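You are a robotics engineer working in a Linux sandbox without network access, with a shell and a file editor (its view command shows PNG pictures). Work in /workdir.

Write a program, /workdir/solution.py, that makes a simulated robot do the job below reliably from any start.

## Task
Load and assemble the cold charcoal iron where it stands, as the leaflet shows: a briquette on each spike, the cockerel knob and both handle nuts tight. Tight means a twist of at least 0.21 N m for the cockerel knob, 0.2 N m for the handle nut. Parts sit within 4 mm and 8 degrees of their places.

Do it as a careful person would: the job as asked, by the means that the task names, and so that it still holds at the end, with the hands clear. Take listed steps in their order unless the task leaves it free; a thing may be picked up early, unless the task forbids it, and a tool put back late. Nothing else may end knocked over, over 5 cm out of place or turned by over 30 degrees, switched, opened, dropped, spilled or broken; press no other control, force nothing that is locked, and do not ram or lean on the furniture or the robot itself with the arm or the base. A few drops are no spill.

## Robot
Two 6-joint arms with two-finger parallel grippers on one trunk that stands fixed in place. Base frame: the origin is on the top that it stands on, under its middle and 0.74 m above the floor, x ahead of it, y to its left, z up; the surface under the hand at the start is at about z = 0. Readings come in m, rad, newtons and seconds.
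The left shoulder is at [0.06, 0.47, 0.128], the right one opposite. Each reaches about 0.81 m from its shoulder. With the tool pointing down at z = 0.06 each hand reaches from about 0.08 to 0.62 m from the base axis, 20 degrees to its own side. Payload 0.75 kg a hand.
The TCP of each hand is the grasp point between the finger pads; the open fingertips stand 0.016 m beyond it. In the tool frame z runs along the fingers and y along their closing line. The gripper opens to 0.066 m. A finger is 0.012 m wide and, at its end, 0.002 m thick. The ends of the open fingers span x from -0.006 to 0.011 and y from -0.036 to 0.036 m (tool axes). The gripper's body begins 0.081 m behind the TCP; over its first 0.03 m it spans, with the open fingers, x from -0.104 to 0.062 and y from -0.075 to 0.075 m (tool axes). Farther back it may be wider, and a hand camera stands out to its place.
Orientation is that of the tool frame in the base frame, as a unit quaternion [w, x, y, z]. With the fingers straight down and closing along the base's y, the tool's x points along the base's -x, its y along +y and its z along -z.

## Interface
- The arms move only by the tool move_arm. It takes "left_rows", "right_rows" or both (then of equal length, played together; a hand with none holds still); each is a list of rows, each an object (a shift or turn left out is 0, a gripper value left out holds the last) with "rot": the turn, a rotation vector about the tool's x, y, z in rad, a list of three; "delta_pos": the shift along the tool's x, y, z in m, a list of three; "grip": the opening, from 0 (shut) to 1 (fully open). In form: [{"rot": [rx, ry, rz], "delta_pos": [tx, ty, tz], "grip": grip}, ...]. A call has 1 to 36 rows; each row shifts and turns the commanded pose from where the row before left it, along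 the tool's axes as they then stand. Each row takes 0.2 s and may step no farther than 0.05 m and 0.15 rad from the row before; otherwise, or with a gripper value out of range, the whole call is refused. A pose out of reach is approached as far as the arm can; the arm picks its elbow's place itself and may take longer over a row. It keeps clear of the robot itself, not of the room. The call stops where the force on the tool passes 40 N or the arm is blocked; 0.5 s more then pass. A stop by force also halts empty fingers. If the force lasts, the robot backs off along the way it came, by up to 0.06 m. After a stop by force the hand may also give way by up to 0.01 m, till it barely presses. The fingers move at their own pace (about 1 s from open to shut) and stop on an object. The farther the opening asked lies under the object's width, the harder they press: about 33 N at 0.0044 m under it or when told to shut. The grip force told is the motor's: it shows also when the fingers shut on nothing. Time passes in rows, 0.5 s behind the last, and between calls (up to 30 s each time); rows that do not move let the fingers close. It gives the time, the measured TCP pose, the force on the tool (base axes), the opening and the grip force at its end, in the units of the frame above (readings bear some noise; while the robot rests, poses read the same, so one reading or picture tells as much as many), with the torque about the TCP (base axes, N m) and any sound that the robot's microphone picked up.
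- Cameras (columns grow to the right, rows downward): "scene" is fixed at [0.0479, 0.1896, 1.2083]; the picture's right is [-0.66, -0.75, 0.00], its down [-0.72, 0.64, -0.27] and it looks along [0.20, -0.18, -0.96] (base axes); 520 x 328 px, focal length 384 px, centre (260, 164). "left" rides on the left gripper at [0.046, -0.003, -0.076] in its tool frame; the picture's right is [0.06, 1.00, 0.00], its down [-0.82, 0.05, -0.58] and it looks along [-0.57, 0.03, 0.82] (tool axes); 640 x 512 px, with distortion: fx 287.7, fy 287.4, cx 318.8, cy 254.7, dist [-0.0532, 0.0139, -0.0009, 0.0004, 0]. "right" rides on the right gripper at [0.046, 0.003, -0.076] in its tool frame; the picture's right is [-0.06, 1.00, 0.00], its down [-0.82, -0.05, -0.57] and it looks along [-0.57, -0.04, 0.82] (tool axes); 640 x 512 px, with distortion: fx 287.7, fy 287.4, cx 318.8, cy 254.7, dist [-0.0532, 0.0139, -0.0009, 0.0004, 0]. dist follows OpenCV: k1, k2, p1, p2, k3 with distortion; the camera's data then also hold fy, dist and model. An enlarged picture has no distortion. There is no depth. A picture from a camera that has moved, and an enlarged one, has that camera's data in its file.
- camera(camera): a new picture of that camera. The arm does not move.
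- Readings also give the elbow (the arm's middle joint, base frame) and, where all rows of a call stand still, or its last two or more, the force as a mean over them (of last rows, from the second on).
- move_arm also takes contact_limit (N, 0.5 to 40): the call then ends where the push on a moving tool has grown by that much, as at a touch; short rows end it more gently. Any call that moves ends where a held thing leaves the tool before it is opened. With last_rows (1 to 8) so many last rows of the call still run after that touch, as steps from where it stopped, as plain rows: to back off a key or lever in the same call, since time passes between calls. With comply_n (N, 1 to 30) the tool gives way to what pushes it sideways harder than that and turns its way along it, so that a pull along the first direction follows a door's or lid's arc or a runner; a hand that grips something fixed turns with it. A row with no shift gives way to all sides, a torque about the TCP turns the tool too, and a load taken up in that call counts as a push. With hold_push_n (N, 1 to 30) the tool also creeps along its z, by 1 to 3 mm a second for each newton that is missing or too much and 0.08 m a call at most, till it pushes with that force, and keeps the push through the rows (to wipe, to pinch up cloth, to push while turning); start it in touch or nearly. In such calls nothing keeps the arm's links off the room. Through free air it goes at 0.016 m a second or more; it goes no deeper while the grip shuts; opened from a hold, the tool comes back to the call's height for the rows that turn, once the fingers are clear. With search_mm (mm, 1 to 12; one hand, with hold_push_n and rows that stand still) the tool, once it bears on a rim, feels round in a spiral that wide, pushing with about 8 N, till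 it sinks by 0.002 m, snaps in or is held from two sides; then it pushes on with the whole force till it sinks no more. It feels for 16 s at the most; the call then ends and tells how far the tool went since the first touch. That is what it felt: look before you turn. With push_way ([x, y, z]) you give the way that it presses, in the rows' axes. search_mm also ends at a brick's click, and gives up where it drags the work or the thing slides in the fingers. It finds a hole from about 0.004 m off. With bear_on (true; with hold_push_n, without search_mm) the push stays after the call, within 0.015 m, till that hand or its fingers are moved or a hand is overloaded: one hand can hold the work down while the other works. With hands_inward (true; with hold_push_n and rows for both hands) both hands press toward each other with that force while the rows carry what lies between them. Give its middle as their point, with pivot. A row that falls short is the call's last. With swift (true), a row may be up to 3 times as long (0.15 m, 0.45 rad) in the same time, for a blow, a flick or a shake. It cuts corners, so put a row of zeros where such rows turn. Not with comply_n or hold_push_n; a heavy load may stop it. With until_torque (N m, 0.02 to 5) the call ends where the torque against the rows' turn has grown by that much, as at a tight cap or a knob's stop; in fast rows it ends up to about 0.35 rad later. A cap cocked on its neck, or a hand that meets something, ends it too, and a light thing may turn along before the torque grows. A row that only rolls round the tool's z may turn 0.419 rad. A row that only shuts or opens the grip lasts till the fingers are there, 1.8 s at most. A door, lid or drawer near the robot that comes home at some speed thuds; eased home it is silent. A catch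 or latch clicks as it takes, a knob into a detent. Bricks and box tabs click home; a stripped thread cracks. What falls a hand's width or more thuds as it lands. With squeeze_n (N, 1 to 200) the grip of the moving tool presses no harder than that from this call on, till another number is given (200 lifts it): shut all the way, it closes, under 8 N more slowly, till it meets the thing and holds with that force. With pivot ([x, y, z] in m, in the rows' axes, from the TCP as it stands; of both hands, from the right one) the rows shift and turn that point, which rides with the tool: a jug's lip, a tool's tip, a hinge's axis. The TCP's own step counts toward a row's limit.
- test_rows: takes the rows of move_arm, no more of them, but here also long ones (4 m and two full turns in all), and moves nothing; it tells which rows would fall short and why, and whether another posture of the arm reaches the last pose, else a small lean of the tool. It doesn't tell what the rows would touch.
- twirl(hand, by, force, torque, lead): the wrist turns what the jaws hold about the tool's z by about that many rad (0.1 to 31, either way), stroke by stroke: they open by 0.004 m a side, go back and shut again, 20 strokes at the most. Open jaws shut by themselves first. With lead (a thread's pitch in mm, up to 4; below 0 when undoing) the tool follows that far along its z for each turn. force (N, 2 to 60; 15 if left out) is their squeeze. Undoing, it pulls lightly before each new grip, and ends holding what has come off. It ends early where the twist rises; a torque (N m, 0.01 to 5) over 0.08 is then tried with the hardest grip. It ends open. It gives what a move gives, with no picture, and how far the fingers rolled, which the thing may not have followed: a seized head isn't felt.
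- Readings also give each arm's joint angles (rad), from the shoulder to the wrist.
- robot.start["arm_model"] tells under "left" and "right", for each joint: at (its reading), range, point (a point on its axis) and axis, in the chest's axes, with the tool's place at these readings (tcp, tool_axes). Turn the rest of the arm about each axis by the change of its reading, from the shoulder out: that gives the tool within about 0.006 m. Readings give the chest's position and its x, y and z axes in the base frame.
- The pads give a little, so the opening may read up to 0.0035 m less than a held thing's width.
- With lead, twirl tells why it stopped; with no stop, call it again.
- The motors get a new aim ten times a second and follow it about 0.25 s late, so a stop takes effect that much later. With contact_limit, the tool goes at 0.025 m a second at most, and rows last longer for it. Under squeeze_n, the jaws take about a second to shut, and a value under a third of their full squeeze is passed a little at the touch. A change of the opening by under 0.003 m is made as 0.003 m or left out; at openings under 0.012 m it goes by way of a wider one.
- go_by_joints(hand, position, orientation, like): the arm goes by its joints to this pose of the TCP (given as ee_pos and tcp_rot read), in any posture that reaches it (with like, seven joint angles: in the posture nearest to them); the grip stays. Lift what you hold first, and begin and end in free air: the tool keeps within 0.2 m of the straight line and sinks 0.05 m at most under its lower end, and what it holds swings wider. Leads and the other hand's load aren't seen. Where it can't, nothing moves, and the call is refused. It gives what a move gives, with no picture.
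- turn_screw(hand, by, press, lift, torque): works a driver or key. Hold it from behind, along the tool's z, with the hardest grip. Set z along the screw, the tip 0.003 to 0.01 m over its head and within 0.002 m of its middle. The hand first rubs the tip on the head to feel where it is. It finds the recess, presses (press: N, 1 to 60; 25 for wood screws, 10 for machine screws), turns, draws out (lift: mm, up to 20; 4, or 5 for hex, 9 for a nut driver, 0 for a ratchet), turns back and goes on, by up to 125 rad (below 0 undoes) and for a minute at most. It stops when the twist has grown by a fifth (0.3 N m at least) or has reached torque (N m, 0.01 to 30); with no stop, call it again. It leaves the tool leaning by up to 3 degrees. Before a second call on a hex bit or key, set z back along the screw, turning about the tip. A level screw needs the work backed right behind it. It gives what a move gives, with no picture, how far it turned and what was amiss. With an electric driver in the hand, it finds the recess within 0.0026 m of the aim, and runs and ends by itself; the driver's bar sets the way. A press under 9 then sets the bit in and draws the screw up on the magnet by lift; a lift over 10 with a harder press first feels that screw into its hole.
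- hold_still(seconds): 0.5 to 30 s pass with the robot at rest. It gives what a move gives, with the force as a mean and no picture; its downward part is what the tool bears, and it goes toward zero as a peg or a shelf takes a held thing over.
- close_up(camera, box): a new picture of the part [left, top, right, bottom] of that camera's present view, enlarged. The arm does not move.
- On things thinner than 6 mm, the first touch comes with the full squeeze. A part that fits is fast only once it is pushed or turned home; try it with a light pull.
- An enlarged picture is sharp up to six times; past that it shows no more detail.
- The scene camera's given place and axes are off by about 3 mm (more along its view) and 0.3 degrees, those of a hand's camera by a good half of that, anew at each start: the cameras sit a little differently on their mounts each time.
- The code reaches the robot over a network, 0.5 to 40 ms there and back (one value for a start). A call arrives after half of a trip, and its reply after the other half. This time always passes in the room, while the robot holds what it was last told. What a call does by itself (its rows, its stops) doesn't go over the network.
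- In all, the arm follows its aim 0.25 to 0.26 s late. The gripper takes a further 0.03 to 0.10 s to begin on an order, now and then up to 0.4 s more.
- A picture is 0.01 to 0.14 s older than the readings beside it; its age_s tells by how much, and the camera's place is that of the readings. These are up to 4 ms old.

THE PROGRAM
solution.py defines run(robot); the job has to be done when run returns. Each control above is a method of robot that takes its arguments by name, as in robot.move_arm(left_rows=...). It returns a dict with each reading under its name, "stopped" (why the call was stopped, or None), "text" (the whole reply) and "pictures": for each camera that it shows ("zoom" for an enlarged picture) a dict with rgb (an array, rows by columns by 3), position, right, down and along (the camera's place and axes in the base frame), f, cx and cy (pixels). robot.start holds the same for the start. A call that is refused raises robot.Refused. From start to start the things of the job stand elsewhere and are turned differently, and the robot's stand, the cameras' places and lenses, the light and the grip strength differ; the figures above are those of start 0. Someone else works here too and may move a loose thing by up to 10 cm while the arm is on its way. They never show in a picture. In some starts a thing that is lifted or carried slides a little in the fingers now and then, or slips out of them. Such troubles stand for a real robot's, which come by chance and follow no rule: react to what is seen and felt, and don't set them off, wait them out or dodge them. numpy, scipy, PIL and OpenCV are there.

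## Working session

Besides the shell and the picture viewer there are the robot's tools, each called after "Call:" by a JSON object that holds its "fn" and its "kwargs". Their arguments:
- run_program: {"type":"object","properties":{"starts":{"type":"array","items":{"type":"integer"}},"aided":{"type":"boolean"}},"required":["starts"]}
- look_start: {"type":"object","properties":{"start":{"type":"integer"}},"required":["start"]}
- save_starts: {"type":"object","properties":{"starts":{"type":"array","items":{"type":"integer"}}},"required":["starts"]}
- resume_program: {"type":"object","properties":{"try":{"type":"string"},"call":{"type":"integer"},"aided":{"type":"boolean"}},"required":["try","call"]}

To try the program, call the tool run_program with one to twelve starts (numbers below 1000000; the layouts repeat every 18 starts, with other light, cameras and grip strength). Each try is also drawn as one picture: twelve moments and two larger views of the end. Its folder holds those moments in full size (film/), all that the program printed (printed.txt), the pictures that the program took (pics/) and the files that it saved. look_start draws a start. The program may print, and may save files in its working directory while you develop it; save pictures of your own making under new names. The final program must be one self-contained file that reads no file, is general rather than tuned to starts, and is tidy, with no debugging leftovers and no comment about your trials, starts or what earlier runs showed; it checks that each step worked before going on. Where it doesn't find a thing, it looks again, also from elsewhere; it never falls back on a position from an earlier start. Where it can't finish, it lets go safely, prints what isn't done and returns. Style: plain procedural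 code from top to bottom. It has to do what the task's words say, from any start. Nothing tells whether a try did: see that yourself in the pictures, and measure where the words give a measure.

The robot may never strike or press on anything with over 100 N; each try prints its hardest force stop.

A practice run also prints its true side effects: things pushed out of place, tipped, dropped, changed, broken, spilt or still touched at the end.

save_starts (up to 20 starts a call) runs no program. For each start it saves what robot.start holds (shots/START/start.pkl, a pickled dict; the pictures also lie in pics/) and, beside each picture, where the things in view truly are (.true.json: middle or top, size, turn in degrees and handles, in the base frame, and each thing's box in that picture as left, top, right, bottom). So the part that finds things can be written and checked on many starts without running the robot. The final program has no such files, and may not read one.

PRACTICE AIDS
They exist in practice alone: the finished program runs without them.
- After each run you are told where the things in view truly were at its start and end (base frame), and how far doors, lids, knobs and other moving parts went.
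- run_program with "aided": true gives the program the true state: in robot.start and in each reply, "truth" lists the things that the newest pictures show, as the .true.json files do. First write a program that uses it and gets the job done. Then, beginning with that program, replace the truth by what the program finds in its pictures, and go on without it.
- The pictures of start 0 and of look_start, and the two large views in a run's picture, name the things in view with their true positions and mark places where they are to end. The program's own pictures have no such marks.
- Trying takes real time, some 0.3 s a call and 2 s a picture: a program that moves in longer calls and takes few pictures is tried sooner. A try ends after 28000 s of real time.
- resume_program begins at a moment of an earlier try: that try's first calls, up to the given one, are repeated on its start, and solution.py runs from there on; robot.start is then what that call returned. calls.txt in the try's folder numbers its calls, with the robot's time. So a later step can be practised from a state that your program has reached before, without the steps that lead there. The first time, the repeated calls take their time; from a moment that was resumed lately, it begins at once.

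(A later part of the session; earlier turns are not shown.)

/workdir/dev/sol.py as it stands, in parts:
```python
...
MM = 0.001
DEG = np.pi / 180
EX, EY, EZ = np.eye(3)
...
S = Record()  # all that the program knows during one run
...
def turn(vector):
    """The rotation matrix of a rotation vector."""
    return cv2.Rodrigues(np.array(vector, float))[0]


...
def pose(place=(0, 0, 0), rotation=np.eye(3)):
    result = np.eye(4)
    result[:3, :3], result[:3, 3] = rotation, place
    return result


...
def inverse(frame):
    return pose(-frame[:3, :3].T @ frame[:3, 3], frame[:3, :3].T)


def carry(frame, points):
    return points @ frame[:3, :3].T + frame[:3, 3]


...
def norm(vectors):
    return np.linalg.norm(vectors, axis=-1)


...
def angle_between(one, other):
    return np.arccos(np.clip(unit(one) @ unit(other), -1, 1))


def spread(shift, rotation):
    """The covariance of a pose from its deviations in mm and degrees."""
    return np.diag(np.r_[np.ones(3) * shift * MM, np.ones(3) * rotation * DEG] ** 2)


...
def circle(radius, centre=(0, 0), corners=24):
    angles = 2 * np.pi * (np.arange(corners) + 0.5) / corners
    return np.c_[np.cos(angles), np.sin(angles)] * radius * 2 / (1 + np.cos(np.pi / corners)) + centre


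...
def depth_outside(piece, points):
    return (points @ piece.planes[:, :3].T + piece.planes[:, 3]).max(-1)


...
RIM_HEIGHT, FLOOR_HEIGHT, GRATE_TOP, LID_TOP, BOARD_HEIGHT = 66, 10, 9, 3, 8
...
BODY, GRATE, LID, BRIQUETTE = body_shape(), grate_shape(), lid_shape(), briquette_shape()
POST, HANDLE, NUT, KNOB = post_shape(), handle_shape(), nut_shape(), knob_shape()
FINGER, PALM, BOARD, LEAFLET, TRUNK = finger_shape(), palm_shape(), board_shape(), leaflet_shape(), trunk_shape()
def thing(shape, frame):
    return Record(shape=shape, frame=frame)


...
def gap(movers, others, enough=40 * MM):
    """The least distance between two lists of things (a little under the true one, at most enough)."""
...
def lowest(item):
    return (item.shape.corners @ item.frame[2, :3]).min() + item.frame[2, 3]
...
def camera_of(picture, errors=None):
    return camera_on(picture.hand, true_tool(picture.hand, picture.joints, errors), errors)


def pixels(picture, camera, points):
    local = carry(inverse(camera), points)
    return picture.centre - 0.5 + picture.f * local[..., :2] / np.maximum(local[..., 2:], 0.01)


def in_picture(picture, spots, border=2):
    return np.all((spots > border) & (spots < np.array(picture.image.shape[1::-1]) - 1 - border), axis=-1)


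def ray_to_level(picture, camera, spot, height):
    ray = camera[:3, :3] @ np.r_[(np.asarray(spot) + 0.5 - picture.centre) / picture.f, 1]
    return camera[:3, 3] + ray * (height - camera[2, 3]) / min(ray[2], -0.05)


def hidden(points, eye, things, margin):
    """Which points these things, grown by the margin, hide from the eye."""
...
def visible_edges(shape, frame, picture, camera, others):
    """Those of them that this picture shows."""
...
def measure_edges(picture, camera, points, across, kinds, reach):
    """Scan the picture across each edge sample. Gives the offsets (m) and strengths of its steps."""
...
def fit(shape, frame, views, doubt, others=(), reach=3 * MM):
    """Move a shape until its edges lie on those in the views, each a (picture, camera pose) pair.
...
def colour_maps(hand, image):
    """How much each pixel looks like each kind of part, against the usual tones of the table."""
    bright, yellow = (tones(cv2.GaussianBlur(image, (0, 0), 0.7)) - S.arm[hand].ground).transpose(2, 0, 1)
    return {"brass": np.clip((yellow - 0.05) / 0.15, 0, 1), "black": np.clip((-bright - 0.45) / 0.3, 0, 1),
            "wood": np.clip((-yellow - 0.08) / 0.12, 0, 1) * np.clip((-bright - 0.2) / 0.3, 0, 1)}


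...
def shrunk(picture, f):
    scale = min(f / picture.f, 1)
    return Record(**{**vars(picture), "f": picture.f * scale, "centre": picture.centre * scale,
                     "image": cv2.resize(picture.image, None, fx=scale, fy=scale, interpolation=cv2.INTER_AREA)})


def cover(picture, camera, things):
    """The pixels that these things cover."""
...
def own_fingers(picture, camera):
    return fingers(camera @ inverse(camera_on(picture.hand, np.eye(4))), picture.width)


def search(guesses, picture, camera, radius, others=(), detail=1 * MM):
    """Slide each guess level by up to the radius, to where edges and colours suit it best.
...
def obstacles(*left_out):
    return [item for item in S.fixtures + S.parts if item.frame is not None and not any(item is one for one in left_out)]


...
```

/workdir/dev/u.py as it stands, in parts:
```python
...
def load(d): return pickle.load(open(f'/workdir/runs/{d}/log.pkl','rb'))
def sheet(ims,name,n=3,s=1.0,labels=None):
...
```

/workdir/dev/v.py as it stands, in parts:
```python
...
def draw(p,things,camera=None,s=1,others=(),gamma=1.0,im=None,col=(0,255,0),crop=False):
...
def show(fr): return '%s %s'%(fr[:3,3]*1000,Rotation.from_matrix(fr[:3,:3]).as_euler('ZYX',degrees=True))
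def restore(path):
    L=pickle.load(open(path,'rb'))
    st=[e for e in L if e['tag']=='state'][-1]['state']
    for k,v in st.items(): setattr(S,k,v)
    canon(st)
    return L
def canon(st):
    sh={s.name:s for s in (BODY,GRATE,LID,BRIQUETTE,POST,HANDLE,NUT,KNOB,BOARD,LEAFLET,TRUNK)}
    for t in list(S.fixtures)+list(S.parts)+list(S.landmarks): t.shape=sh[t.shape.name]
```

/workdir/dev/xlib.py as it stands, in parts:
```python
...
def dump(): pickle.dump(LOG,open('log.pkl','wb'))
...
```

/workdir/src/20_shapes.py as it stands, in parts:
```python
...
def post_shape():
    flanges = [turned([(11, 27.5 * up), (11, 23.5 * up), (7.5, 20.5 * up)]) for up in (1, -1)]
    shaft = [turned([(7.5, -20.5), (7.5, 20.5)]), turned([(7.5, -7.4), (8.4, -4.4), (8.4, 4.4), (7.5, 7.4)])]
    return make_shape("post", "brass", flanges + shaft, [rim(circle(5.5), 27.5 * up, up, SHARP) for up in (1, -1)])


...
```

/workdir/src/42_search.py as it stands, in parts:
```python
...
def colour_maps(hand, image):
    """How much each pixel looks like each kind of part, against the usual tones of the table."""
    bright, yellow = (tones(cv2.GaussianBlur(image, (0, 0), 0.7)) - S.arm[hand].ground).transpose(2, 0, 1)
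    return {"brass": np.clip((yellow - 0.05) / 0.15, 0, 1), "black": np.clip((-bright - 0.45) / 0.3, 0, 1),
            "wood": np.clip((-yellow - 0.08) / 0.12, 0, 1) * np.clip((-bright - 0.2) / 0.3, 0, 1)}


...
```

View /workdir/tmp/a.png

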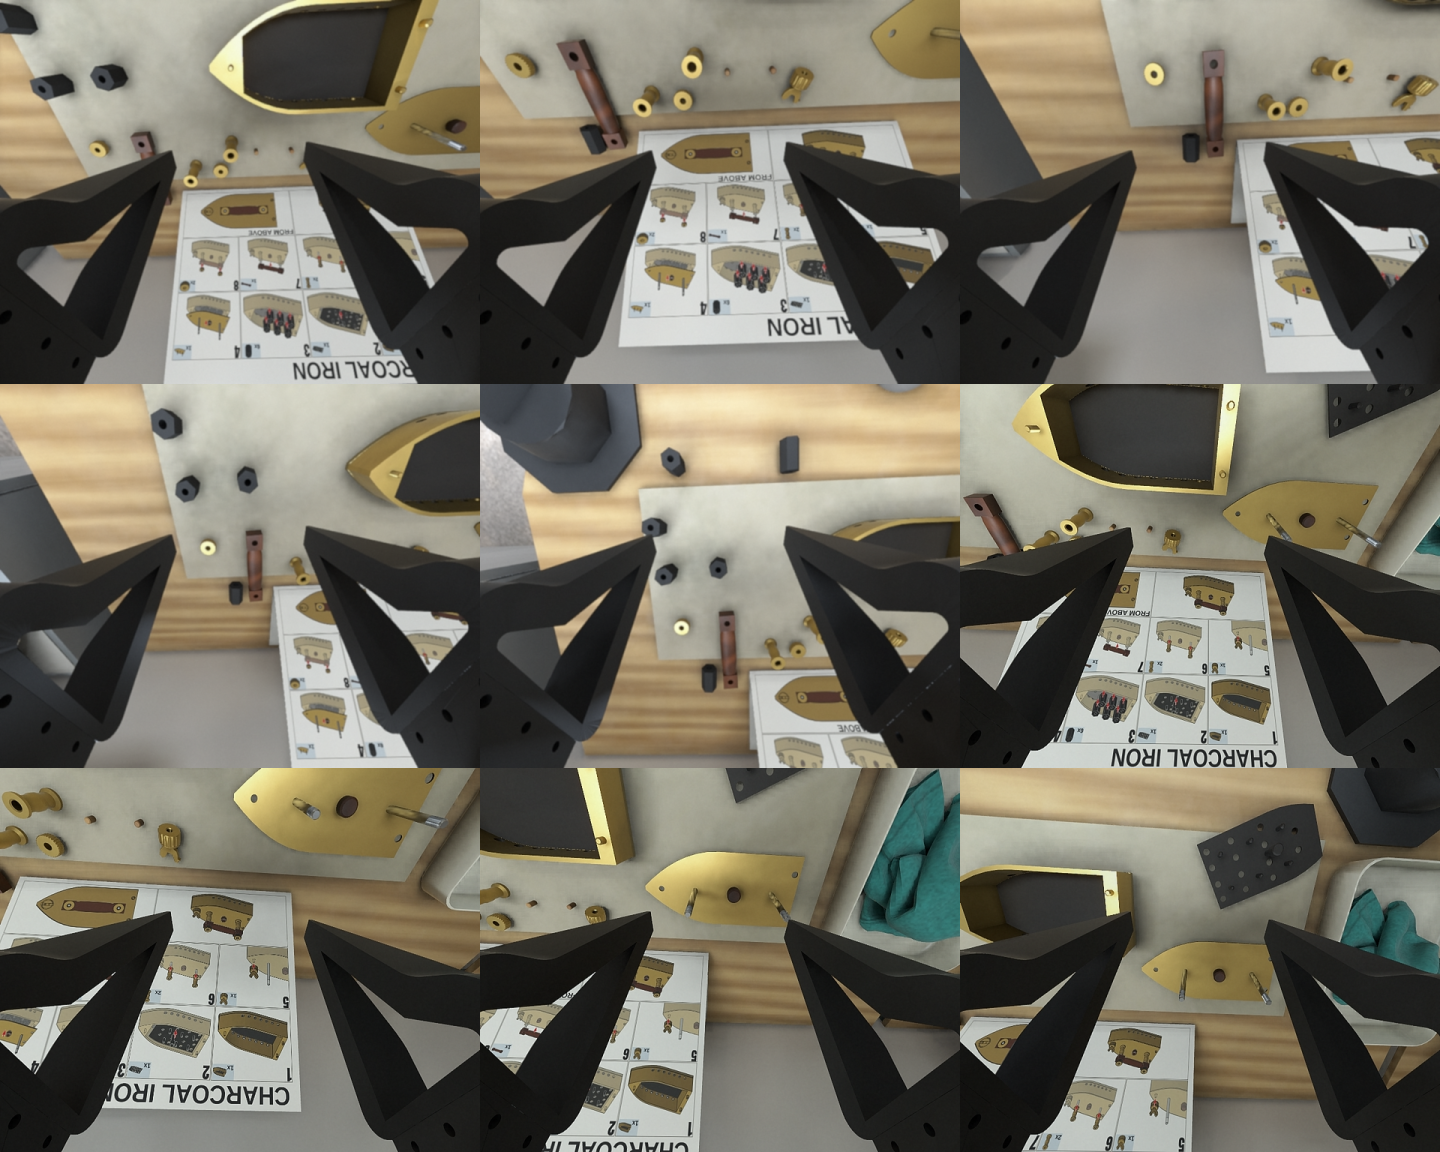

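```bash
cd /workdir && cat > src/62_find.py <<'EOF'


# ---------------------------------------------------------------- the loose parts

STOCK = [(LID, 1), (GRATE, 1), (HANDLE, 1), (BRIQUETTE, 6), (POST, 2), (KNOB, 1), (NUT, 2)]
# The ways that a part may rest, in degrees: the tilt of its axis, its roll about it, the yaws that differ.
ATTITUDES = {"lid": [(0, 0, range(0, 360, 6))], "grate": [(0, 0, range(0, 360, 6))],
             "handle": [(0, 0, range(0, 180, 6)), (90, 90, range(0, 180, 6))],
             "briquette": [(0, 0, range(0, 60, 10)), (90, 0, range(0, 180, 10))],
             "post": [(0, 0, [0]), (90, 0, range(0, 180, 10)), (45, 0, range(0, 360, 15))],
             "nut": [(0, 0, [0]), (180, 0, [0]), (90, 0, range(0, 360, 15))],
             "knob": [(0, 0, range(0, 360, 20))] + [(tilt, roll, range(0, 360, 15)) for tilt, roll in
                                                    ((110, 90), (110, -90), (92, 0), (92, 180))]}


def ground_at(place):
    """The height of what a part would stand on there."""
    on_board = depth_outside(BOARD.pieces[0], carry(inverse(S.board.frame), np.r_[place[:2], 4 * MM])) < 0
    return BOARD_HEIGHT * MM if on_board else 0.0


def resting(shape, place, rotation):
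    """The part turned so, and set down at this place."""
    return thing(shape, pose(np.r_[place[:2], ground_at(place) - lowest(thing(shape, pose(rotation=rotation)))], rotation))


def views_of(item, pictures):
    """The three pictures that show a thing largest and clear of the fingers, one for each standpoint."""
    ranked, views = [], []
    for picture in pictures:
        camera, points = camera_of(picture), carry(item.frame, item.shape.corners[::5])
        clear = in_picture(picture, pixels(picture, camera, points)) & ~hidden(points, camera[:3, 3], own_fingers(picture, camera), 0)
        if clear.mean() > 0.5:
            ranked.append((clear.mean() ** 3 * picture.f / norm(camera[:3, 3] - item.frame[:3, 3]), picture, camera))
    for _, picture, camera in sorted(ranked, key=lambda entry: -entry[0]):
        if all(norm(camera[:3, 3] - other[:3, 3]) > 0.02 for _, other in views):
            views.append((picture, camera))
    return views[:3]


def merit(seen):
    return seen.length * (seen.support - 0.7)


def identify(shapes, picture, spot, radius, pictures, others):
    """The part of one of these shapes that best explains what the pictures show around a spot of one of them."""
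    camera, fits = camera_of(picture), []
    for shape in shapes:
        large = shape.radius > 50 * MM
        for tilt, roll, yaws in ATTITUDES[shape.name]:
            guesses = []
            for yaw in yaws:
                guess = resting(shape, ray_to_level(picture, camera, spot, 0.02),
                                turn(EZ * yaw * DEG) @ turn(EY * tilt * DEG) @ turn(EZ * roll * DEG))
                guesses.append(thing(shape, pose(ray_to_level(picture, camera, spot, guess.frame[2, 3]), guess.frame[:3, :3])))
            fits += search(guesses, picture, camera, radius, others, (2.5 if large else 1) * MM)[:2]
    best = None
    for seen in sorted(fits, key=lambda seen: -seen.score)[:8]:
        views = views_of(seen, pictures) or [(picture, camera)]
        doubt = spread((10, 10, 4), (4, 4, 10) if seen.shape.radius > 50 * MM else 15)
        seen = fit(seen.shape, seen.frame, [(picture, camera)], spread((10, 10, 1), (1, 1, 10)), others, 4 * MM)
        seen = fit(seen.shape, seen.frame, views, doubt, others, 5 * MM)
        seen.views = len(views)
        best = seen if best is None or merit(seen) > merit(best) else best
    return best


def blobs(picture, colour, known):
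    """The patches of a colour that no known thing explains: their middles, areas and radii."""
    camera = camera_of(picture)
    small = shrunk(picture, camera[2, 3] / MM)
    explained = cv2.dilate(cover(small, camera, own_fingers(small, camera) + known), np.ones((9, 9)))
    mask = ((colour_maps(picture.hand, small.image)[colour] > 0.5) & (explained == 0)).astype(np.uint8)
    mask = cv2.morphologyEx(cv2.morphologyEx(mask, cv2.MORPH_CLOSE, np.ones((3, 3))), cv2.MORPH_OPEN, np.ones((4, 4)))
    _, _, boxes, middles = cv2.connectedComponentsWithStats(mask)
    for box, middle in zip(boxes[1:], middles[1:]):
        spot = middle * picture.f / small.f
        place = ray_to_level(picture, camera, spot, 0.02)
        size = carry(inverse(camera), place)[2] / small.f
        if -0.05 < place[0] < 0.62 and abs(place[1]) < 0.55:
            yield spot, box[4] * size ** 2, box[2:4].max() / 2 * size


def missing(shape):
    return dict((one.name, count) for one, count in STOCK)[shape.name] - sum(part.shape is shape for part in S.parts)


def detect(pictures, least_support):
    """Add the missing parts that these pictures show."""
    for shapes, areas in (([LID], (4000, 40000)), ([GRATE], (4000, 30000)), ([HANDLE], (400, 8000)),
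                          ([BRIQUETTE], (200, 5000)), ([POST, KNOB, NUT], (120, 5000))):
        for picture in sorted(pictures, key=lambda picture: picture.f * (1 if areas[0] > 300 else -1)):
            tried = []
            while any(missing(shape) for shape in shapes):
                known = [item for item in obstacles() if item is not S.board]
                patches = [patch for patch in blobs(picture, shapes[0].colour, known) if areas[0] < patch[1] / MM ** 2 < areas[1]
                           and all(norm(patch[0] - spot) > 3 for spot in tried)]
                if not patches:
                    break
                spot, _, radius = patches[0]
                tried.append(spot)
                seen = identify(shapes, picture, spot, min(radius + 10 * MM, 70 * MM), pictures, known)
                DEBUG(seen, picture, spot)
                if seen.support > least_support and seen.views > 1 and missing(seen.shape) and gap([seen], known) > -4 * MM:
                    S.parts.append(Record(shape=seen.shape, frame=seen.frame, placed=False))


def find_fixture(shape, frame, pictures):
    """Fit the board or the leaflet, beginning where it would stand beside the body."""
    views = [(picture, camera_of(picture)) for picture in pictures]
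    for reach in (40 * MM, 15 * MM, 4 * MM):
        seen = fit(shape, frame, views, spread((30, 30, 0.1), (0.02, 0.02, 5)), [S.body], reach)
        frame = seen.frame
    DEBUG(seen, None, None)
    S.fixtures.append(thing(shape, frame))
    return S.fixtures[-1]
EOF
cat > dev/t11.py <<'EOF'
from v import *
def dbg(seen,p,spot):
    if VERB: print('   ',seen.shape.name,show(seen.frame),'sup %.2f len %.0f'%(seen.support,seen.length*1000),getattr(seen,'views',0))
sol.DEBUG=dbg
VERB=len(sys.argv)>2
L=restore('runs/012_start%s/log.pkl'%sys.argv[1])
W=[e['picture'] for e in L if e['tag']=='wide']; P=[e['picture'] for e in L if e['tag']=='part']
t=time.time()
B=S.body.frame
S.board=find_fixture(BOARD,B@pose(np.array([10,35,0])*MM),W)
S.leaflet=find_fixture(LEAFLET,B@pose(np.array([-25,205,-8])*MM),W)
print(show(inverse(B)@S.board.frame),show(inverse(B)@S.leaflet.frame),time.time()-t)
detect(W+P,0.9); print('pass 1',len(S.parts),time.time()-t)
detect(W+P,0.8); print('pass 2',len(S.parts),time.time()-t)
for p in S.parts: print(p.shape.name,p.frame[:3,3]*1000,'tilt %.0f'%(angle_between(p.frame[:3,2],EZ)/DEG),'low %.1f'%(lowest(p)*1000))
ims=[draw(p,S.parts+[S.body,S.board,S.leaflet]) for p in W]
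sheet(ims,'tmp/a.png',3,0.75)
pickle.dump(dict(arm=S.arm,fixtures=S.fixtures,parts=S.parts,body=S.body,board=S.board,leaflet=S.leaflet,landmarks=S.landmarks),open('tmp/world%s.pkl'%sys.argv[1],'wb'))
EOF
python dev/t11.py 10 v
```

```text
    board [316.97  -1.89   6.74] [-89.91  -0.03  -0.04] sup 0.94 len 6110 0
    leaflet [498.06  -1.95   0.52] [-90.02  -0.02   0.01] sup 0.65 len 5674 0
[10.25 34.92 -1.27] [ 0.08 -0.03 -0.04] [ 10.32 216.02  -7.49] [-0.02 -0.02  0.01] 1.489927053451538
    lid [378.83 243.64   7.6 ] [-89.93   0.07  -0.04] sup 0.98 len 3374 3
    grate [ 448.39 -281.05   -1.89] [10.74  2.51  4.28] sup 0.25 len 3422 3
    grate [ 457.09 -275.1    -4.65] [11.8  -1.02  1.7 ] sup 0.22 len 3470 3
    grate [ 458.71 -281.56   -3.19] [11.02  1.12  2.25] sup 0.24 len 3487 3
    grate [341.64 493.23  -6.5 ] [-179.34   -1.61   -1.77] sup 0.57 len 1276 1
    grate [334.88 491.9   -5.14] [179.62   0.25  -1.45] sup 0.55 len 1721 2
    grate [194.84 285.68   7.88] [115.72   0.05   0.08] sup 0.97 len 1129 1
    grate [ 446.43 -281.89    0.95] [11.25 -0.03  3.28] sup 0.24 len 3409 3
    grate [332.16 446.88  -4.41] [178.91   2.4    2.79] sup 0.53 len 1293 1
    grate [350.83 451.95 -11.13] [-173.67   -0.86    2.17] sup 0.47 len 1307 1
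    grate [194.83 285.68   7.87] [115.72   0.06   0.08] sup 0.97 len 1129 1
    grate [135.99 475.83  -4.42] [107.93   3.71  -0.16] sup 0.36 len 499 1
    grate [ 451.6  -279.36   -7.51] [7.16 3.72 3.14] sup 0.24 len 3417 3
    grate [194.83 285.69   7.86] [115.72   0.06   0.08] sup 0.97 len 1129 1
    handle [ 377.85 -251.26   20.38] [0.78 1.94 2.88] sup 0.36 len 1193 3
    handle [ 442.94 -250.28   18.48] [ 1.33  1.52 -2.43] sup 0.92 len 1457 3
    briquette [ 397.99 -108.44   31.47] [-8.    2.39  0.76] sup 0.38 len 581 3
    briquette [ 442.69 -175.69   32.44] [34.75 -6.23  5.17] sup 0.41 len 602 3
    briquette [ 440.01 -180.59   33.8 ] [16.96  5.14 -4.17] sup 0.37 len 604 3
    briquette [ 502.82 -288.02   13.49] [-88.85  89.59 -86.14] sup 0.91 len 745 3
    briquette [ 290.04 -262.07   29.11] [41.6  -0.13 -0.27] sup 0.97 len 528 3
    briquette [ 298.09 -343.34   29.1 ] [12.01 -0.08 -0.39] sup 0.92 len 588 3
    briquette [ 138.68 -320.4    20.44] [33.    0.25 -0.17] sup 0.95 len 204 1
    briquette [ 133.54 -154.39   12.16] [-123.31   89.3  -126.49] sup 0.93 len 267 1
    briquette [ 226.89 -354.54   28.78] [21.72  0.1  -0.32] sup 0.96 len 478 3
    briquette [509.21 187.33   4.72] [-149.73   85.93  121.61] sup 0.61 len 412 3
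    briquette [407.51 392.82   9.72] [  35.91   80.94 -134.65] sup 0.44 len 499 3
    briquette [278.25 390.27  12.03] [-86.11  76.37 -86.03] sup 0.47 len 406 2
    briquette [326.01  91.9   17.64] [ 38.57  10.95 -12.8 ] sup 0.55 len 90 3
    briquette [423.62  31.    30.41] [15.51  0.46 -0.78] sup 0.48 len 586 3
    briquette [328.85 -26.62  29.28] [48.87  6.75 -9.14] sup 0.39 len 243 3
    briquette [425.06  31.41  29.66] [ 8.94  4.78 -0.76] sup 0.49 len 577 3
    briquette [ 485.93 -259.15    6.96] [-102.78   57.63  -92.52] sup 0.32 len 143 3
    briquette [ 133.54 -154.38   12.15] [-120.86   89.3  -124.02] sup 0.93 len 267 1
    briquette [229.11 292.23  20.74] [169.73  70.04  49.75] sup 0.57 len 363 2
    briquette [391.11 495.7   14.32] [-120.45   79.9   155.27] sup 0.70 len 207 1
    briquette [394.06 489.13  20.41] [23.9  -1.43  1.45] sup 0.69 len 247 1
    briquette [477.73 382.29  20.67] [-12.23  -4.56  -3.33] sup 0.20 len 213 1
    briquette [374.98 390.18  12.41] [  71.24   81.4  -107.2 ] sup 0.51 len 546 3
    briquette [511.6  130.11  13.6 ] [-5.03  2.39 -8.24] sup 0.46 len 256 3
    briquette [249.9  250.29  18.84] [-150.3    72.78   94.71] sup 0.50 len 618 3
    briquette [380.84 486.51  20.9 ] [46.45  8.72 -2.13] sup 0.70 len 217 1
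    briquette [255.19 463.63  17.46] [62.06 73.2  26.67] sup 0.62 len 444 2
    briquette [141.84 409.34  12.64] [40.74 81.74  1.11] sup 0.58 len 115 1
    briquette [255.27 463.49  17.51] [62.05 73.05 27.02] sup 0.65 len 400 2
    briquette [330.45 478.35  10.69] [ 69.32  84.98 -29.3 ] sup 0.62 len 262 1
    briquette [ 397.99 -108.54   31.44] [51.59  0.51  2.53] sup 0.38 len 582 3
    briquette [ 394.85 -328.74   33.11] [22.35  0.35 -4.13] sup 0.32 len 522 3
    briquette [ 440.26 -180.48   34.03] [17.37  4.21 -4.13] sup 0.36 len 608 3
    briquette [ 138.63 -320.43   20.3 ] [33.06  0.26 -0.15] sup 0.95 len 204 1
    briquette [ 149.6  -422.34   12.84] [114.72  79.67 -14.85] sup 0.40 len 135 1
    briquette [ 399.8  -114.35   28.06] [44.14 -8.42  0.5 ] sup 0.28 len 532 3
    briquette [423.65  31.85  31.25] [17.37  2.69 -3.93] sup 0.49 len 591 3
    briquette [ 436.73 -182.61   30.58] [52.27 -2.47 -1.19] sup 0.29 len 573 3
    briquette [ 444.36 -128.81   33.13] [32.13  0.42 -2.44] sup 0.37 len 547 3
    briquette [507.32  68.69  20.95] [ 12.44 -11.81   3.27] sup 0.39 len 348 3
    briquette [424.22  31.65  30.25] [69.58  2.94  0.61] sup 0.48 len 565 3
    briquette [ 444.26 -128.91   32.79] [29.94 -0.67 -3.2 ] sup 0.36 len 546 3
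    briquette [ 397.98 -108.49   31.47] [51.79  0.53  2.64] sup 0.39 len 582 3
    briquette [ 440.17 -175.99   31.39] [27.6   2.79  9.47] sup 0.41 len 691 3
    briquette [323.83 -23.19  20.27] [58.12 13.09 30.93] sup 0.46 len 226 3
    briquette [424.66  31.6   30.03] [ 9.04  3.78 -1.67] sup 0.48 len 573 3
    briquette [ 133.49 -154.35   11.96] [-115.36   89.19 -118.56] sup 0.93 len 267 1
    briquette [ 138.63 -320.44   20.26] [33.11  0.25 -0.21] sup 0.94 len 204 1
    briquette [ 148.74 -514.44   12.69] [76.86 78.97 26.86] sup 0.52 len 101 1
    briquette [229.02 292.35  20.69] [169.89  70.72  50.07] sup 0.57 len 362 2
    briquette [398.17 498.96  13.35] [145.61  76.15  73.57] sup 0.69 len 254 1
    briquette [395.76 488.16  21.48] [14.28 -4.55  4.43] sup 0.66 len 242 1
    briquette [437.71 386.57  16.34] [  36.9    78.06 -136.44] sup 0.64 len 296 2
    briquette [375.22 390.41  11.99] [  64.98   80.77 -113.02] sup 0.52 len 526 3
    briquette [434.27  28.96  17.69] [165.95  69.86  -1.81] sup 0.56 len 725 3
    briquette [ 436.4  -183.8    34.44] [49.28 -6.45  4.72] sup 0.30 len 580 3
    briquette [ 444.15 -129.48   33.49] [19.2  -0.71 -2.69] sup 0.36 len 547 3
    briquette [481.4  167.52   4.37] [ -2.24  88.76 -92.03] sup 0.48 len 666 3
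    briquette [249.81 250.26  19.16] [-151.27   73.09   93.5 ] sup 0.50 len 606 3
    briquette [424.45  31.66  30.42] [10.12  3.06 -2.07] sup 0.49 len 570 3
    briquette [ 444.59 -128.97   32.5 ] [29.59  0.65 -3.3 ] sup 0.37 len 548 3
    briquette [533.03 198.59   9.41] [-141.72   68.26 -143.17] sup 0.72 len 76 3
    briquette [254.23 465.8   13.59] [61.96 73.18 29.48] sup 0.65 len 400 2
    briquette [270.68 517.85  13.  ] [ 5.98 77.17  8.29] sup 0.65 len 221 1
    briquette [314.61  93.1   15.94] [-90.    40.67 -90.11] sup 0.80 len 176 3
    briquette [528.3  198.64   8.98] [-82.96  75.29 -81.95] sup 0.74 len 88 3
    nut [ 443.59 -129.88   17.54] [ 0.78 -0.66 -0.2 ] sup 0.91 len 646 3
    post [ 436.68 -174.87   36.6 ] [ 2.26 -0.24 -0.19] sup 0.83 len 718 3
    knob [422.25  31.49  22.49] [ 77.28  -1.54 109.78] sup 0.92 len 750 3
    post [ 436.68 -174.87   36.6 ] [ 2.26 -0.23 -0.19] sup 0.84 len 716 3
    nut [ 393.91 -328.9    17.86] [-1.69 -0.1  -1.48] sup 0.92 len 635 3
    post [ 436.68 -174.86   36.62] [ 2.03 -0.25 -0.19] sup 0.84 len 716 3
    post [ 436.67 -174.88   36.61] [ 0.7  -0.2  -0.21] sup 0.83 len 715 3
    post [ 436.68 -174.87   36.63] [ 2.14 -0.24 -0.21] sup 0.84 len 716 3
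    post [ 394.86 -107.86   36.44] [-6.7  -0.2   0.01] sup 0.86 len 682 3
    post [ 436.68 -174.88   36.57] [ 1.98 -0.2  -0.19] sup 0.84 len 719 3
    post [ 436.66 -174.87   36.61] [ 0.45 -0.2  -0.2 ] sup 0.83 len 716 3
    knob [419.99 483.04  10.11] [ 82.86 -87.33 -81.17] sup 0.70 len 430 2
    post [ 394.88 -107.84   36.4 ] [ 5.46 -0.22 -0.01] sup 0.87 len 686 3
    post [ 436.68 -174.88   36.59] [ 1.7  -0.23 -0.21] sup 0.84 len 718 3
    post [ 394.86 -107.85   36.39] [-2.26 -0.22 -0.01] sup 0.87 len 685 3
    post [ 436.69 -174.88   36.59] [ 1.47 -0.23 -0.19] sup 0.84 len 719 3
    post [ 394.86 -107.86   36.43] [-6.56 -0.19  0.01] sup 0.86 len 681 3
    post [ 436.66 -174.86   36.61] [ 1.54 -0.22 -0.18] sup 0.84 len 716 3
    post [ 394.88 -107.84   36.41] [ 6.   -0.23 -0.01] sup 0.86 len 686 3
    post [ 394.86 -107.85   36.41] [-2.65 -0.22  0.01] sup 0.86 len 685 3
    post [ 436.68 -174.87   36.6 ] [ 3.04 -0.21 -0.18] sup 0.84 len 723 3
    post [ 394.87 -107.86   36.44] [-6.41 -0.22  0.01] sup 0.87 len 681 3
    post [ 436.68 -174.87   36.62] [ 2.29 -0.23 -0.19] sup 0.84 len 719 3
    post [ 394.86 -107.86   36.44] [-5.71 -0.21  0.01] sup 0.86 len 682 3
    post [ 436.69 -174.88   36.59] [ 1.36 -0.23 -0.2 ] sup 0.84 len 718 3
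    post [ 436.68 -174.87   36.59] [ 2.16 -0.22 -0.19] sup 0.84 len 718 3
    post [ 436.66 -174.85   36.63] [ 1.48 -0.23 -0.17] sup 0.83 len 716 3
    knob [419.93 482.9   10.45] [-62.25 -89.65  64.79] sup 0.68 len 434 2
    post [ 394.87 -107.86   36.46] [-6.85 -0.23  0.02] sup 0.86 len 681 3
    post [ 436.68 -174.87   36.61] [ 1.86 -0.25 -0.19] sup 0.84 len 719 3
    post [ 394.87 -107.85   36.42] [ 6.44 -0.22 -0.01] sup 0.87 len 686 3
pass 1 9 75.41989874839783
    grate [341.64 493.23  -6.5 ] [-179.34   -1.61   -1.77] sup 0.57 len 1276 1
    grate [334.88 491.9   -5.14] [179.62   0.25  -1.45] sup 0.55 len 1721 2
    grate [194.84 285.68   7.88] [115.72   0.05   0.08] sup 0.97 len 1129 1
    grate [332.16 446.88  -4.41] [178.91   2.4    2.79] sup 0.53 len 1293 1
    grate [350.83 451.95 -11.13] [-173.67   -0.86    2.17] sup 0.47 len 1307 1
    grate [194.83 285.68   7.87] [115.72   0.06   0.08] sup 0.97 len 1129 1
    grate [135.99 475.83  -4.42] [107.93   3.71  -0.16] sup 0.36 len 499 1
    grate [194.83 285.69   7.86] [115.72   0.06   0.08] sup 0.97 len 1129 1
    briquette [ 397.97 -108.48   31.56] [-8.03  2.41  0.81] sup 0.39 len 582 3
    briquette [ 442.69 -175.69   32.44] [34.75 -6.23  5.17] sup 0.41 len 602 3
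    briquette [ 440.01 -180.59   33.8 ] [16.96  5.14 -4.17] sup 0.37 len 604 3
    briquette [ 138.68 -320.4    20.44] [33.    0.25 -0.17] sup 0.95 len 204 1
    briquette [ 133.54 -154.39   12.16] [-123.31   89.3  -126.49] sup 0.93 len 267 1
    briquette [509.21 187.33   4.72] [-149.73   85.93  121.61] sup 0.61 len 412 3
    briquette [407.51 392.82   9.72] [  35.91   80.94 -134.65] sup 0.44 len 499 3
    briquette [278.25 390.27  12.03] [-86.11  76.37 -86.03] sup 0.47 len 406 2
    briquette [326.01  91.9   17.64] [ 38.57  10.95 -12.8 ] sup 0.55 len 90 3
    briquette [328.85 -26.62  29.28] [48.87  6.75 -9.14] sup 0.39 len 243 3
    briquette [ 485.93 -259.15    6.96] [-102.78   57.63  -92.52] sup 0.32 len 143 3
    briquette [ 133.54 -154.38   12.15] [-120.86   89.3  -124.02] sup 0.93 len 267 1
    briquette [229.11 292.23  20.74] [169.73  70.04  49.75] sup 0.57 len 363 2
    briquette [391.11 495.7   14.32] [-120.45   79.9   155.27] sup 0.70 len 207 1
    briquette [394.06 489.13  20.41] [23.9  -1.43  1.45] sup 0.69 len 247 1
    briquette [477.73 382.29  20.67] [-12.23  -4.56  -3.33] sup 0.20 len 213 1
    briquette [374.98 390.18  12.41] [  71.24   81.4  -107.2 ] sup 0.51 len 546 3
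    briquette [511.6  130.11  13.6 ] [-5.03  2.39 -8.24] sup 0.46 len 256 3
    briquette [249.9  250.29  18.84] [-150.3    72.78   94.71] sup 0.50 len 618 3
    briquette [380.84 486.51  20.9 ] [46.45  8.72 -2.13] sup 0.70 len 217 1
    briquette [255.19 463.63  17.46] [62.06 73.2  26.67] sup 0.62 len 444 2
    briquette [141.84 409.34  12.64] [40.74 81.74  1.11] sup 0.58 len 115 1
    briquette [255.27 463.49  17.51] [62.05 73.05 27.02] sup 0.65 len 400 2
    briquette [330.45 478.35  10.69] [ 69.32  84.98 -29.3 ] sup 0.62 len 262 1
    briquette [ 397.99 -108.54   31.44] [51.59  0.51  2.53] sup 0.38 len 582 3
    briquette [ 440.26 -180.48   34.03] [17.37  4.21 -4.13] sup 0.36 len 608 3
    briquette [ 138.63 -320.43   20.3 ] [33.06  0.26 -0.15] sup 0.95 len 204 1
    briquette [ 149.6  -422.34   12.84] [114.72  79.67 -14.85] sup 0.40 len 135 1
    briquette [ 399.8  -114.35   28.06] [44.14 -8.42  0.5 ] sup 0.28 len 532 3
    briquette [ 436.73 -182.61   30.58] [52.27 -2.47 -1.19] sup 0.29 len 573 3
    briquette [507.32  68.69  20.95] [ 12.44 -11.81   3.27] sup 0.39 len 348 3
    briquette [ 397.98 -108.49   31.47] [51.79  0.53  2.64] sup 0.39 len 582 3
    briquette [ 450.87 -146.67   12.79] [119.93  75.72  25.47] sup 0.36 len 491 3
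    briquette [323.83 -23.19  20.27] [58.12 13.09 30.93] sup 0.46 len 226 3
    briquette [ 133.49 -154.35   11.96] [-115.36   89.19 -118.56] sup 0.93 len 267 1
    briquette [ 138.63 -320.44   20.26] [33.11  0.25 -0.21] sup 0.94 len 204 1
    briquette [ 148.74 -514.44   12.69] [76.86 78.97 26.86] sup 0.52 len 101 1
    briquette [229.02 292.35  20.69] [169.89  70.72  50.07] sup 0.57 len 362 2
    briquette [398.17 498.96  13.35] [145.61  76.15  73.57] sup 0.69 len 254 1
    briquette [395.76 488.16  21.48] [14.28 -4.55  4.43] sup 0.66 len 242 1
    briquette [437.71 386.57  16.34] [  36.9    78.06 -136.44] sup 0.64 len 296 2
    briquette [375.22 390.41  11.99] [  64.98   80.77 -113.02] sup 0.52 len 526 3
    briquette [ 436.4  -183.8    34.44] [49.28 -6.45  4.72] sup 0.30 len 580 3
    briquette [481.4  167.52   4.37] [ -2.24  88.76 -92.03] sup 0.48 len 666 3
    briquette [249.81 250.26  19.16] [-151.27   73.09   93.5 ] sup 0.50 len 606 3
    briquette [533.03 198.59   9.41] [-141.72   68.26 -143.17] sup 0.72 len 76 3
    briquette [254.23 465.8   13.59] [61.96 73.18 29.48] sup 0.65 len 400 2
    briquette [270.68 517.85  13.  ] [ 5.98 77.17  8.29] sup 0.65 len 221 1
    briquette [314.61  93.1   15.94] [-90.    40.67 -90.11] sup 0.80 len 176 3
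    briquette [528.3  198.64   8.98] [-82.96  75.29 -81.95] sup 0.74 len 88 3
    post [ 394.87 -107.85   36.42] [-5.02 -0.22  0.02] sup 0.86 len 684 3
    post [ 436.68 -174.87   36.6 ] [ 2.26 -0.24 -0.19] sup 0.83 len 718 3
pass 2 11 99.97974586486816
lid [378.83 243.64   7.6 ] tilt 0 low 7.4
handle [ 442.94 -250.28   18.48] tilt 3 low 6.0
briquette [ 502.82 -288.02   13.49] tilt 90 low 1.1
briquette [ 290.04 -262.07   29.11] tilt 0 low 8.0
briquette [ 298.09 -343.34   29.1 ] tilt 0 low 8.0
briquette [ 226.89 -354.54   28.78] tilt 0 low 7.7
nut [ 443.59 -129.88   17.54] tilt 1 low 9.4
knob [422.25  31.49  22.49] tilt 110 low 8.2
nut [ 393.91 -328.9    17.86] tilt 1 low 9.6
post [ 394.87 -107.85   36.42] tilt 0 low 8.9
post [ 436.68 -174.87   36.6 ] tilt 0 low 9.0
```

```bash
cd /workdir && python - <<'EOF'
import re
s=open('src/62_find.py').read()
s=s.replace('''    best = None
    for seen in sorted(fits, key=lambda seen: -seen.score)[:8]:
        views''','''    best, fits = Record(support=0.0, length=0.0), sorted(fits, key=lambda seen: -seen.score)
    for seen in [seen for seen in fits[:8] if seen.score > max(0.4, fits[0].score - 0.12)]:
        score = seen.score
        views''')
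s=s.replace('''        seen.views = len(views)
        best = seen if best is None or merit(seen) > merit(best) else best
''','''        seen.views = len(views); seen.score=(score,fits[0].score)
        best = seen if merit(seen) > merit(best) else best
''')
s=s.replace('''    for shapes, areas in (([LID], (4000, 40000)), ([GRATE], (4000, 30000)), ([HANDLE], (400, 8000)),
                          ([BRIQUETTE], (200, 5000)), ([POST, KNOB, NUT], (120, 5000))):''','''    for shapes, areas in (([LID], (4000, 40000)), ([HANDLE], (400, 8000)), ([POST, KNOB, NUT], (120, 5000)),
                          ([GRATE], (4000, 30000)), ([BRIQUETTE], (200, 5000))):''')
s=s.replace('''seen.support > least_support and seen.views > 1 and missing''','''seen.support > least_support and seen.length > 4 * seen.shape.radius and missing''')
s=s.replace('''        frame = seen.frame
    DEBUG(seen, None, None)
''','''        frame = levelled(seen.frame, frame[2, 3])
''')
s=s.replace('''def resting(''','''def levelled(frame, height):
    return pose(np.r_[frame[:2, 3], height], turn(EZ * np.arctan2(frame[1, 0], frame[0, 0])))


def resting(''')
open('src/62_find.py','w').write(s)
s=open('src/42_search.py').read()
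s=s.replace('''    return {"brass": np.clip((yellow - 0.05) / 0.15, 0, 1), "black": np.clip((-bright - 0.45) / 0.3, 0, 1),
''','''    brass = np.clip((yellow - 0.05) / 0.15, 0, 1)
    return {"brass": brass, "black": np.clip((-bright - 0.45) / 0.3, 0, 1) * (1 - brass),
''')
open('src/42_search.py','w').write(s)
s=open('dev/t11.py').read()
s=s.replace('''    if VERB: print('   ',seen.shape.name,show(seen.frame),'sup %.2f len %.0f'%(seen.support,seen.length*1000),getattr(seen,'views',0))''','''    CNT[0]+=1
    if VERB and seen.support: print('   ',seen.shape.name,(seen.frame[:3,3]*1000).round(),'sup %.2f len %.0f'%(seen.support,seen.length*1000),seen.views,np.array(seen.score))
CNT=[0]''')
s=s.replace('''for p in S.parts: print(p.shape.name,p.frame[:3,3]*1000,'tilt %.0f'%(angle_between(p.frame[:3,2],EZ)/DEG),'low %.1f'%(lowest(p)*1000))''','''print(CNT,'; '.join('%s %d %d t%.0f l%.0f'%(p.shape.name[:2],*p.frame[:2,3]*1000,angle_between(p.frame[:3,2],EZ)/DEG,lowest(p)*1000) for p in S.parts))''')
s=s.replace('0.9); print','0.85); print').replace('0.8); print','0.78); print').replace('[-25,205,-8]','[10,215,-8]').replace("B@pose(np.array([10,35,0])*MM)","B@pose(np.array([10,35,0])*MM)")
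open('dev/t11.py','w').write(s)
EOF
python dev/t11.py 10 v
```

```text
[10.32 34.66  0.  ] [ 0.1 -0.   0. ] [ 10.31 216.19  -8.  ] [-0.02 -0.    0.  ] 1.6847593784332275
    lid [379. 244.   8.] sup 0.98 len 3374 3 [0.53 0.53]
    handle [ 443. -250.   18.] sup 0.92 len 1457 3 [0.67 0.68]
    nut [ 444. -130.   18.] sup 0.91 len 646 3 [0.88 0.88]
    post [ 437. -175.   37.] sup 0.83 len 718 3 [0.87 0.87]
    knob [422.  31.  22.] sup 0.92 len 750 3 [0.7 0.7]
    post [ 437. -175.   37.] sup 0.84 len 716 3 [0.89 0.89]
    nut [ 394. -329.   18.] sup 0.92 len 635 3 [0.58 0.58]
    post [ 437. -175.   37.] sup 0.84 len 716 3 [0.88 0.88]
    post [ 437. -175.   37.] sup 0.83 len 716 3 [0.79 0.79]
    post [ 437. -175.   37.] sup 0.84 len 716 3 [0.51 0.56]
    post [ 395. -108.   36.] sup 0.86 len 682 3 [0.83 0.83]
    post [ 437. -175.   37.] sup 0.84 len 719 3 [0.89 0.89]
    post [ 437. -175.   37.] sup 0.83 len 716 3 [0.64 0.64]
    knob [420. 483.  10.] sup 0.70 len 430 2 [0.5  0.54]
    post [ 437. -175.   37.] sup 0.84 len 718 3 [0.86 0.86]
    post [ 437. -175.   37.] sup 0.84 len 719 3 [0.88 0.88]
    post [ 437. -175.   37.] sup 0.84 len 716 3 [0.53 0.53]
    post [ 437. -175.   37.] sup 0.84 len 723 3 [0.84 0.84]
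    post [ 437. -175.   37.] sup 0.84 len 719 3 [0.83 0.83]
    post [ 437. -175.   37.] sup 0.84 len 718 3 [0.81 0.82]
    post [ 437. -175.   37.] sup 0.84 len 718 3 [0.76 0.76]
    post [ 437. -175.   37.] sup 0.83 len 716 3 [0.77 0.77]
    post [ 437. -175.   37.] sup 0.84 len 719 3 [0.52 0.53]
    grate [195. 286.   8.] sup 0.97 len 1129 1 [0.73 0.73]
    briquette [ 503. -288.   13.] sup 0.91 len 745 3 [0.76 0.76]
    briquette [ 290. -262.   29.] sup 0.97 len 528 3 [0.88 0.88]
    briquette [ 298. -343.   29.] sup 0.92 len 588 3 [0.81 0.81]
    briquette [ 139. -320.   20.] sup 0.95 len 204 1 [0.61 0.61]
    briquette [ 134. -154.   12.] sup 0.93 len 267 1 [0.52 0.55]
    briquette [ 227. -355.   29.] sup 0.96 len 478 3 [0.72 0.72]
pass 1 13 27.253045082092285
    post [ 437. -175.   37.] sup 0.83 len 718 3 [0.87 0.87]
pass 2 14 28.0196590423584
[34] li 378 243 t0 l7; ha 442 -250 t3 l6; nu 443 -129 t1 l9; kn 422 31 t110 l8; nu 393 -328 t1 l10; po 394 -107 t0 l9; gr 194 285 t0 l14; br 502 -288 t90 l1; br 290 -262 t0 l8; br 298 -343 t0 l8; br 138 -320 t0 l-1; br 133 -154 t90 l-0; br 226 -354 t0 l8; po 436 -174 t0 l9
```

```bash
cd /workdir && cat >> dev/v.py <<'EOF'
def world(start):
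    L=restore('runs/012_start%s/log.pkl'%start)
    st=pickle.load(open('tmp/world%s.pkl'%start,'rb'))
    for k,v in st.items(): setattr(S,k,v)
    canon(st); return L
def found_draw(p,t,camera=None,others=(),s=3,pad=12):
    camera=camera_of(p) if camera is None else camera
    P,A,Ln,K=visible_edges(t.shape,t.frame,p,camera,others)
    off,st,pix=measure_edges(p,camera,P,A,K,0.8*MM)
    f=np.minimum(2*(st*np.exp(-0.5*(off/max(0.24*MM,0.8*pix))**2)).sum(1),1)
    uv=pixels(p,camera,P); a=np.maximum(uv.min(0)-pad,0).astype(int); b=(uv.max(0)+pad).astype(int)
    s=s if s<20 else s/(b-a).max()
    im=cv2.resize(p.image[a[1]:b[1],a[0]:b[0]],None,fx=s,fy=s,interpolation=cv2.INTER_CUBIC)
    for (u,v),q in zip((uv-a+0.5)*s-0.5,f): cv2.circle(im,(int(u*16),int(v*16)),20,(0,255,0) if q>0.6 else (255,0,255),-1,cv2.LINE_AA,4)
    return im
EOF
cat > dev/t12.py <<'EOF'
from v import *
L=world(10)
P=[e['picture'] for e in L if e['tag'] in('wide','part')]
ims=[]
for t in S.parts:
    if t.shape in (POST,KNOB,NUT,HANDLE):
        for p,c in views_of(t,P): ims.append(found_draw(p,t,c,[o for o in obstacles(t) if o is not S.board],240))
sheet(ims,'tmp/a.png',6)
EOF
python dev/t12.py
```

```text
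(no output)
```

View /workdir/tmp/a.png

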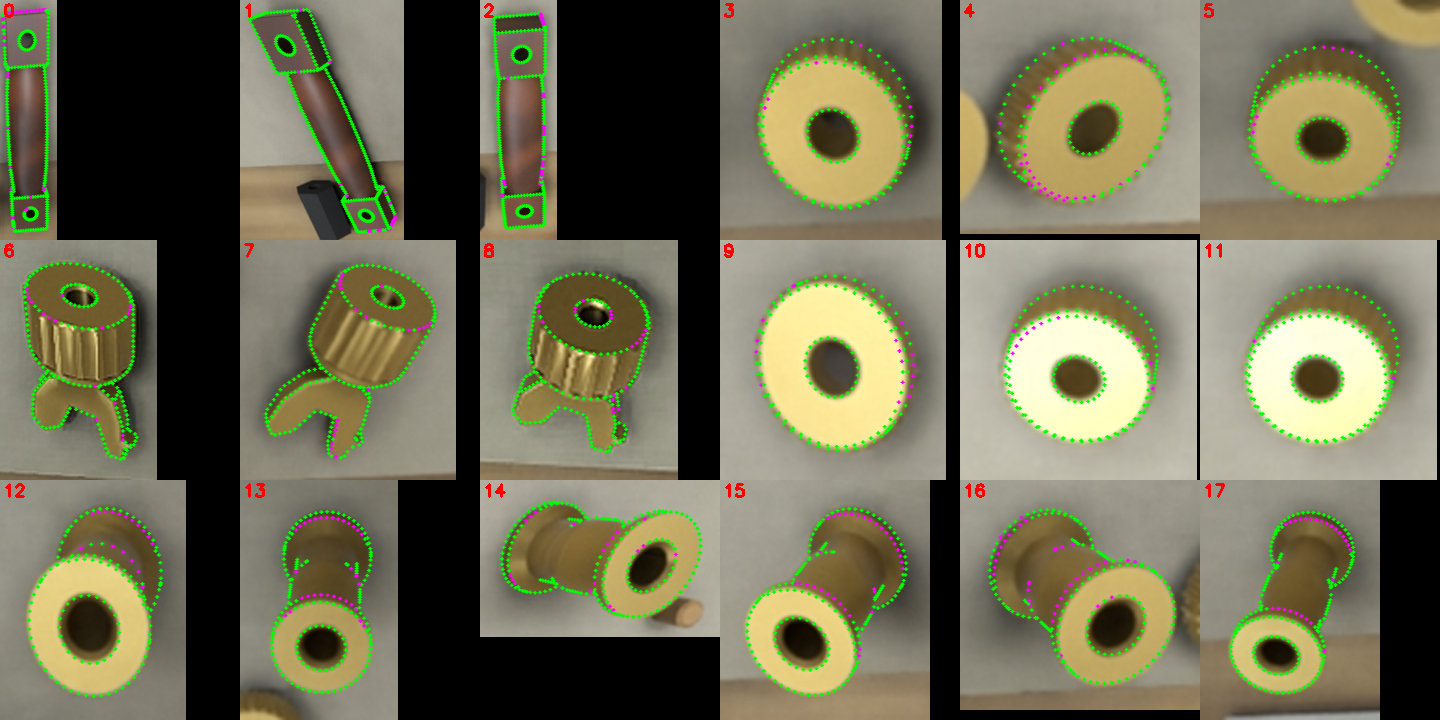

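```bash
cd /workdir && sed -i 's/turned(\[(11, 27.5 \* up), (11, 23.5 \* up), (7.5, 20.5 \* up)\])/turned([(11, 27.5 * up), (11, 24 * up), (10.6, 23.1 * up), (7.5, 20.5 * up)])/' src/20_shapes.py && sed -i 's/0.85); print/0.84); print/; s/0.78); print/0.77); print/' dev/t11.py && export OMP_NUM_THREADS=1 OPENBLAS_NUM_THREADS=1 && (for s in 0 3 4; do python dev/t11.py $s; done > tmp/o1.txt 2>&1 & sleep 3; for s in 6 8 14; do python dev/t11.py $s; done > tmp/o2.txt 2>&1; wait); cat tmp/o1.txt tmp/o2.txt
```

```text
[10.4  34.85 -0.  ] [ 0.07  0.01 -0.01] [-12.1  215.27  -8.  ] [-1.66  0.01 -0.01] 1.5299201011657715
pass 1 14 9.593996524810791
pass 2 14 9.594644784927368
[24] li 422 192 t0 l8; ha 511 -388 t6 l-0; po 407 -47 t0 l8; kn 433 -101 t110 l9; nu 432 -204 t1 l9; po 498 -44 t0 l8; nu 378 -305 t1 l9; gr 255 215 t0 l14; br 307 -226 t0 l8; br 294 -337 t0 l8; br 179 -267 t91 l0; br 207 -378 t0 l7; br 247 -226 t0 l8; br 124 -284 t0 l-0
[ 9.99 34.48  0.  ] [ 0.02 -0.   -0.  ] [ 10.28 215.96  -8.  ] [ 0. -0. -0.] 1.428022861480713
pass 1 14 10.252929449081421
pass 2 14 10.253583669662476
[30] li 366 245 t0 l8; ha 408 -349 t0 l8; po 362 -75 t0 l8; po 390 7 t0 l8; kn 447 -60 t107 l8; nu 449 -145 t1 l9; nu 450 -280 t1 l8; gr 201 247 t0 l14; br 165 -208 t0 l8; br 218 -293 t0 l8; br 236 -343 t0 l8; br 256 -174 t0 l8; br 55 -255 t0 l0; br 85 -348 t0 l1
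[10.62 34.9  -0.  ] [ 0.07  0.01 -0.  ] [ 10.05 217.26  -8.  ] [-0.03  0.01 -0.  ] 1.7282705307006836
pass 1 13 34.92535328865051
pass 2 13 59.8537917137146
[76] li 427 191 t0 l8; ha 420 -386 t0 l8; nu 441 -175 t1 l9; po 507 -54 t0 l8; po 458 -244 t0 l9; nu 507 72 t51 l10; gr 238 203 t0 l14; br 503 -284 t0 l8; br 297 -377 t0 l9; br 158 -232 t0 l0; br 183 -382 t91 l1; br 256 -290 t0 l9; br 115 -288 t0 l0
[10.62 35.16 -0.  ] [ 0.08  0.   -0.01] [ 10.52 217.15  -8.  ] [-0.01  0.   -0.01] 1.6592798233032227
pass 1 14 8.645017147064209
pass 2 14 8.645644664764404
[20] li 421 199 t0 l8; ha 407 -315 t0 l8; po 412 -152 t0 l8; nu 452 17 t1 l8; kn 496 -127 t110 l8; po 499 -179 t0 l8; nu 538 -318 t88 l0; gr 295 226 t0 l14; br 314 -221 t0 l8; br 315 -362 t0 l8; br 172 -331 t0 l1; br 254 -222 t0 l8; br 255 -280 t0 l8; br 259 -398 t0 l8
[10.88 34.95 -0.  ] [0.11 0.02 0.  ] [ 10.81 217.03  -8.  ] [0.06 0.02 0.  ] 1.3534836769104004
pass 1 14 7.955060720443726
pass 2 14 7.955706596374512
[14] li 421 197 t0 l8; ha 436 -413 t4 l5; po 393 -203 t0 l9; nu 437 -164 t1 l8; po 452 -14 t0 l8; kn 522 -23 t90 l-0; nu 529 -306 t88 l-1; gr 230 223 t0 l14; br 346 -281 t1 l8; br 419 -267 t0 l8; br 274 -281 t0 l8; br 330 -358 t1 l8; br 171 -336 t90 l-0; br 250 -222 t0 l8
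[10.39 34.74 -0.  ] [0.07 0.01 0.  ] [ 10.11 225.67  -8.  ] [-0.05  0.01  0.  ] 1.5503690242767334
pass 1 14 15.299493074417114
pass 2 14 15.300161361694336
[24] li 422 198 t0 l7; ha 431 -278 t0 l8; kn 427 -164 t110 l9; po 436 -91 t0 l8; nu 507 -204 t1 l8; po 531 90 t46 l-1; nu 356 -407 t1 l8; gr 219 260 t4 l5; br 311 -222 t0 l8; br 293 -345 t0 l8; br 173 -328 t0 l0; br 224 -223 t0 l8; br 228 -301 t0 l8; br 247 -349 t0 l8
```

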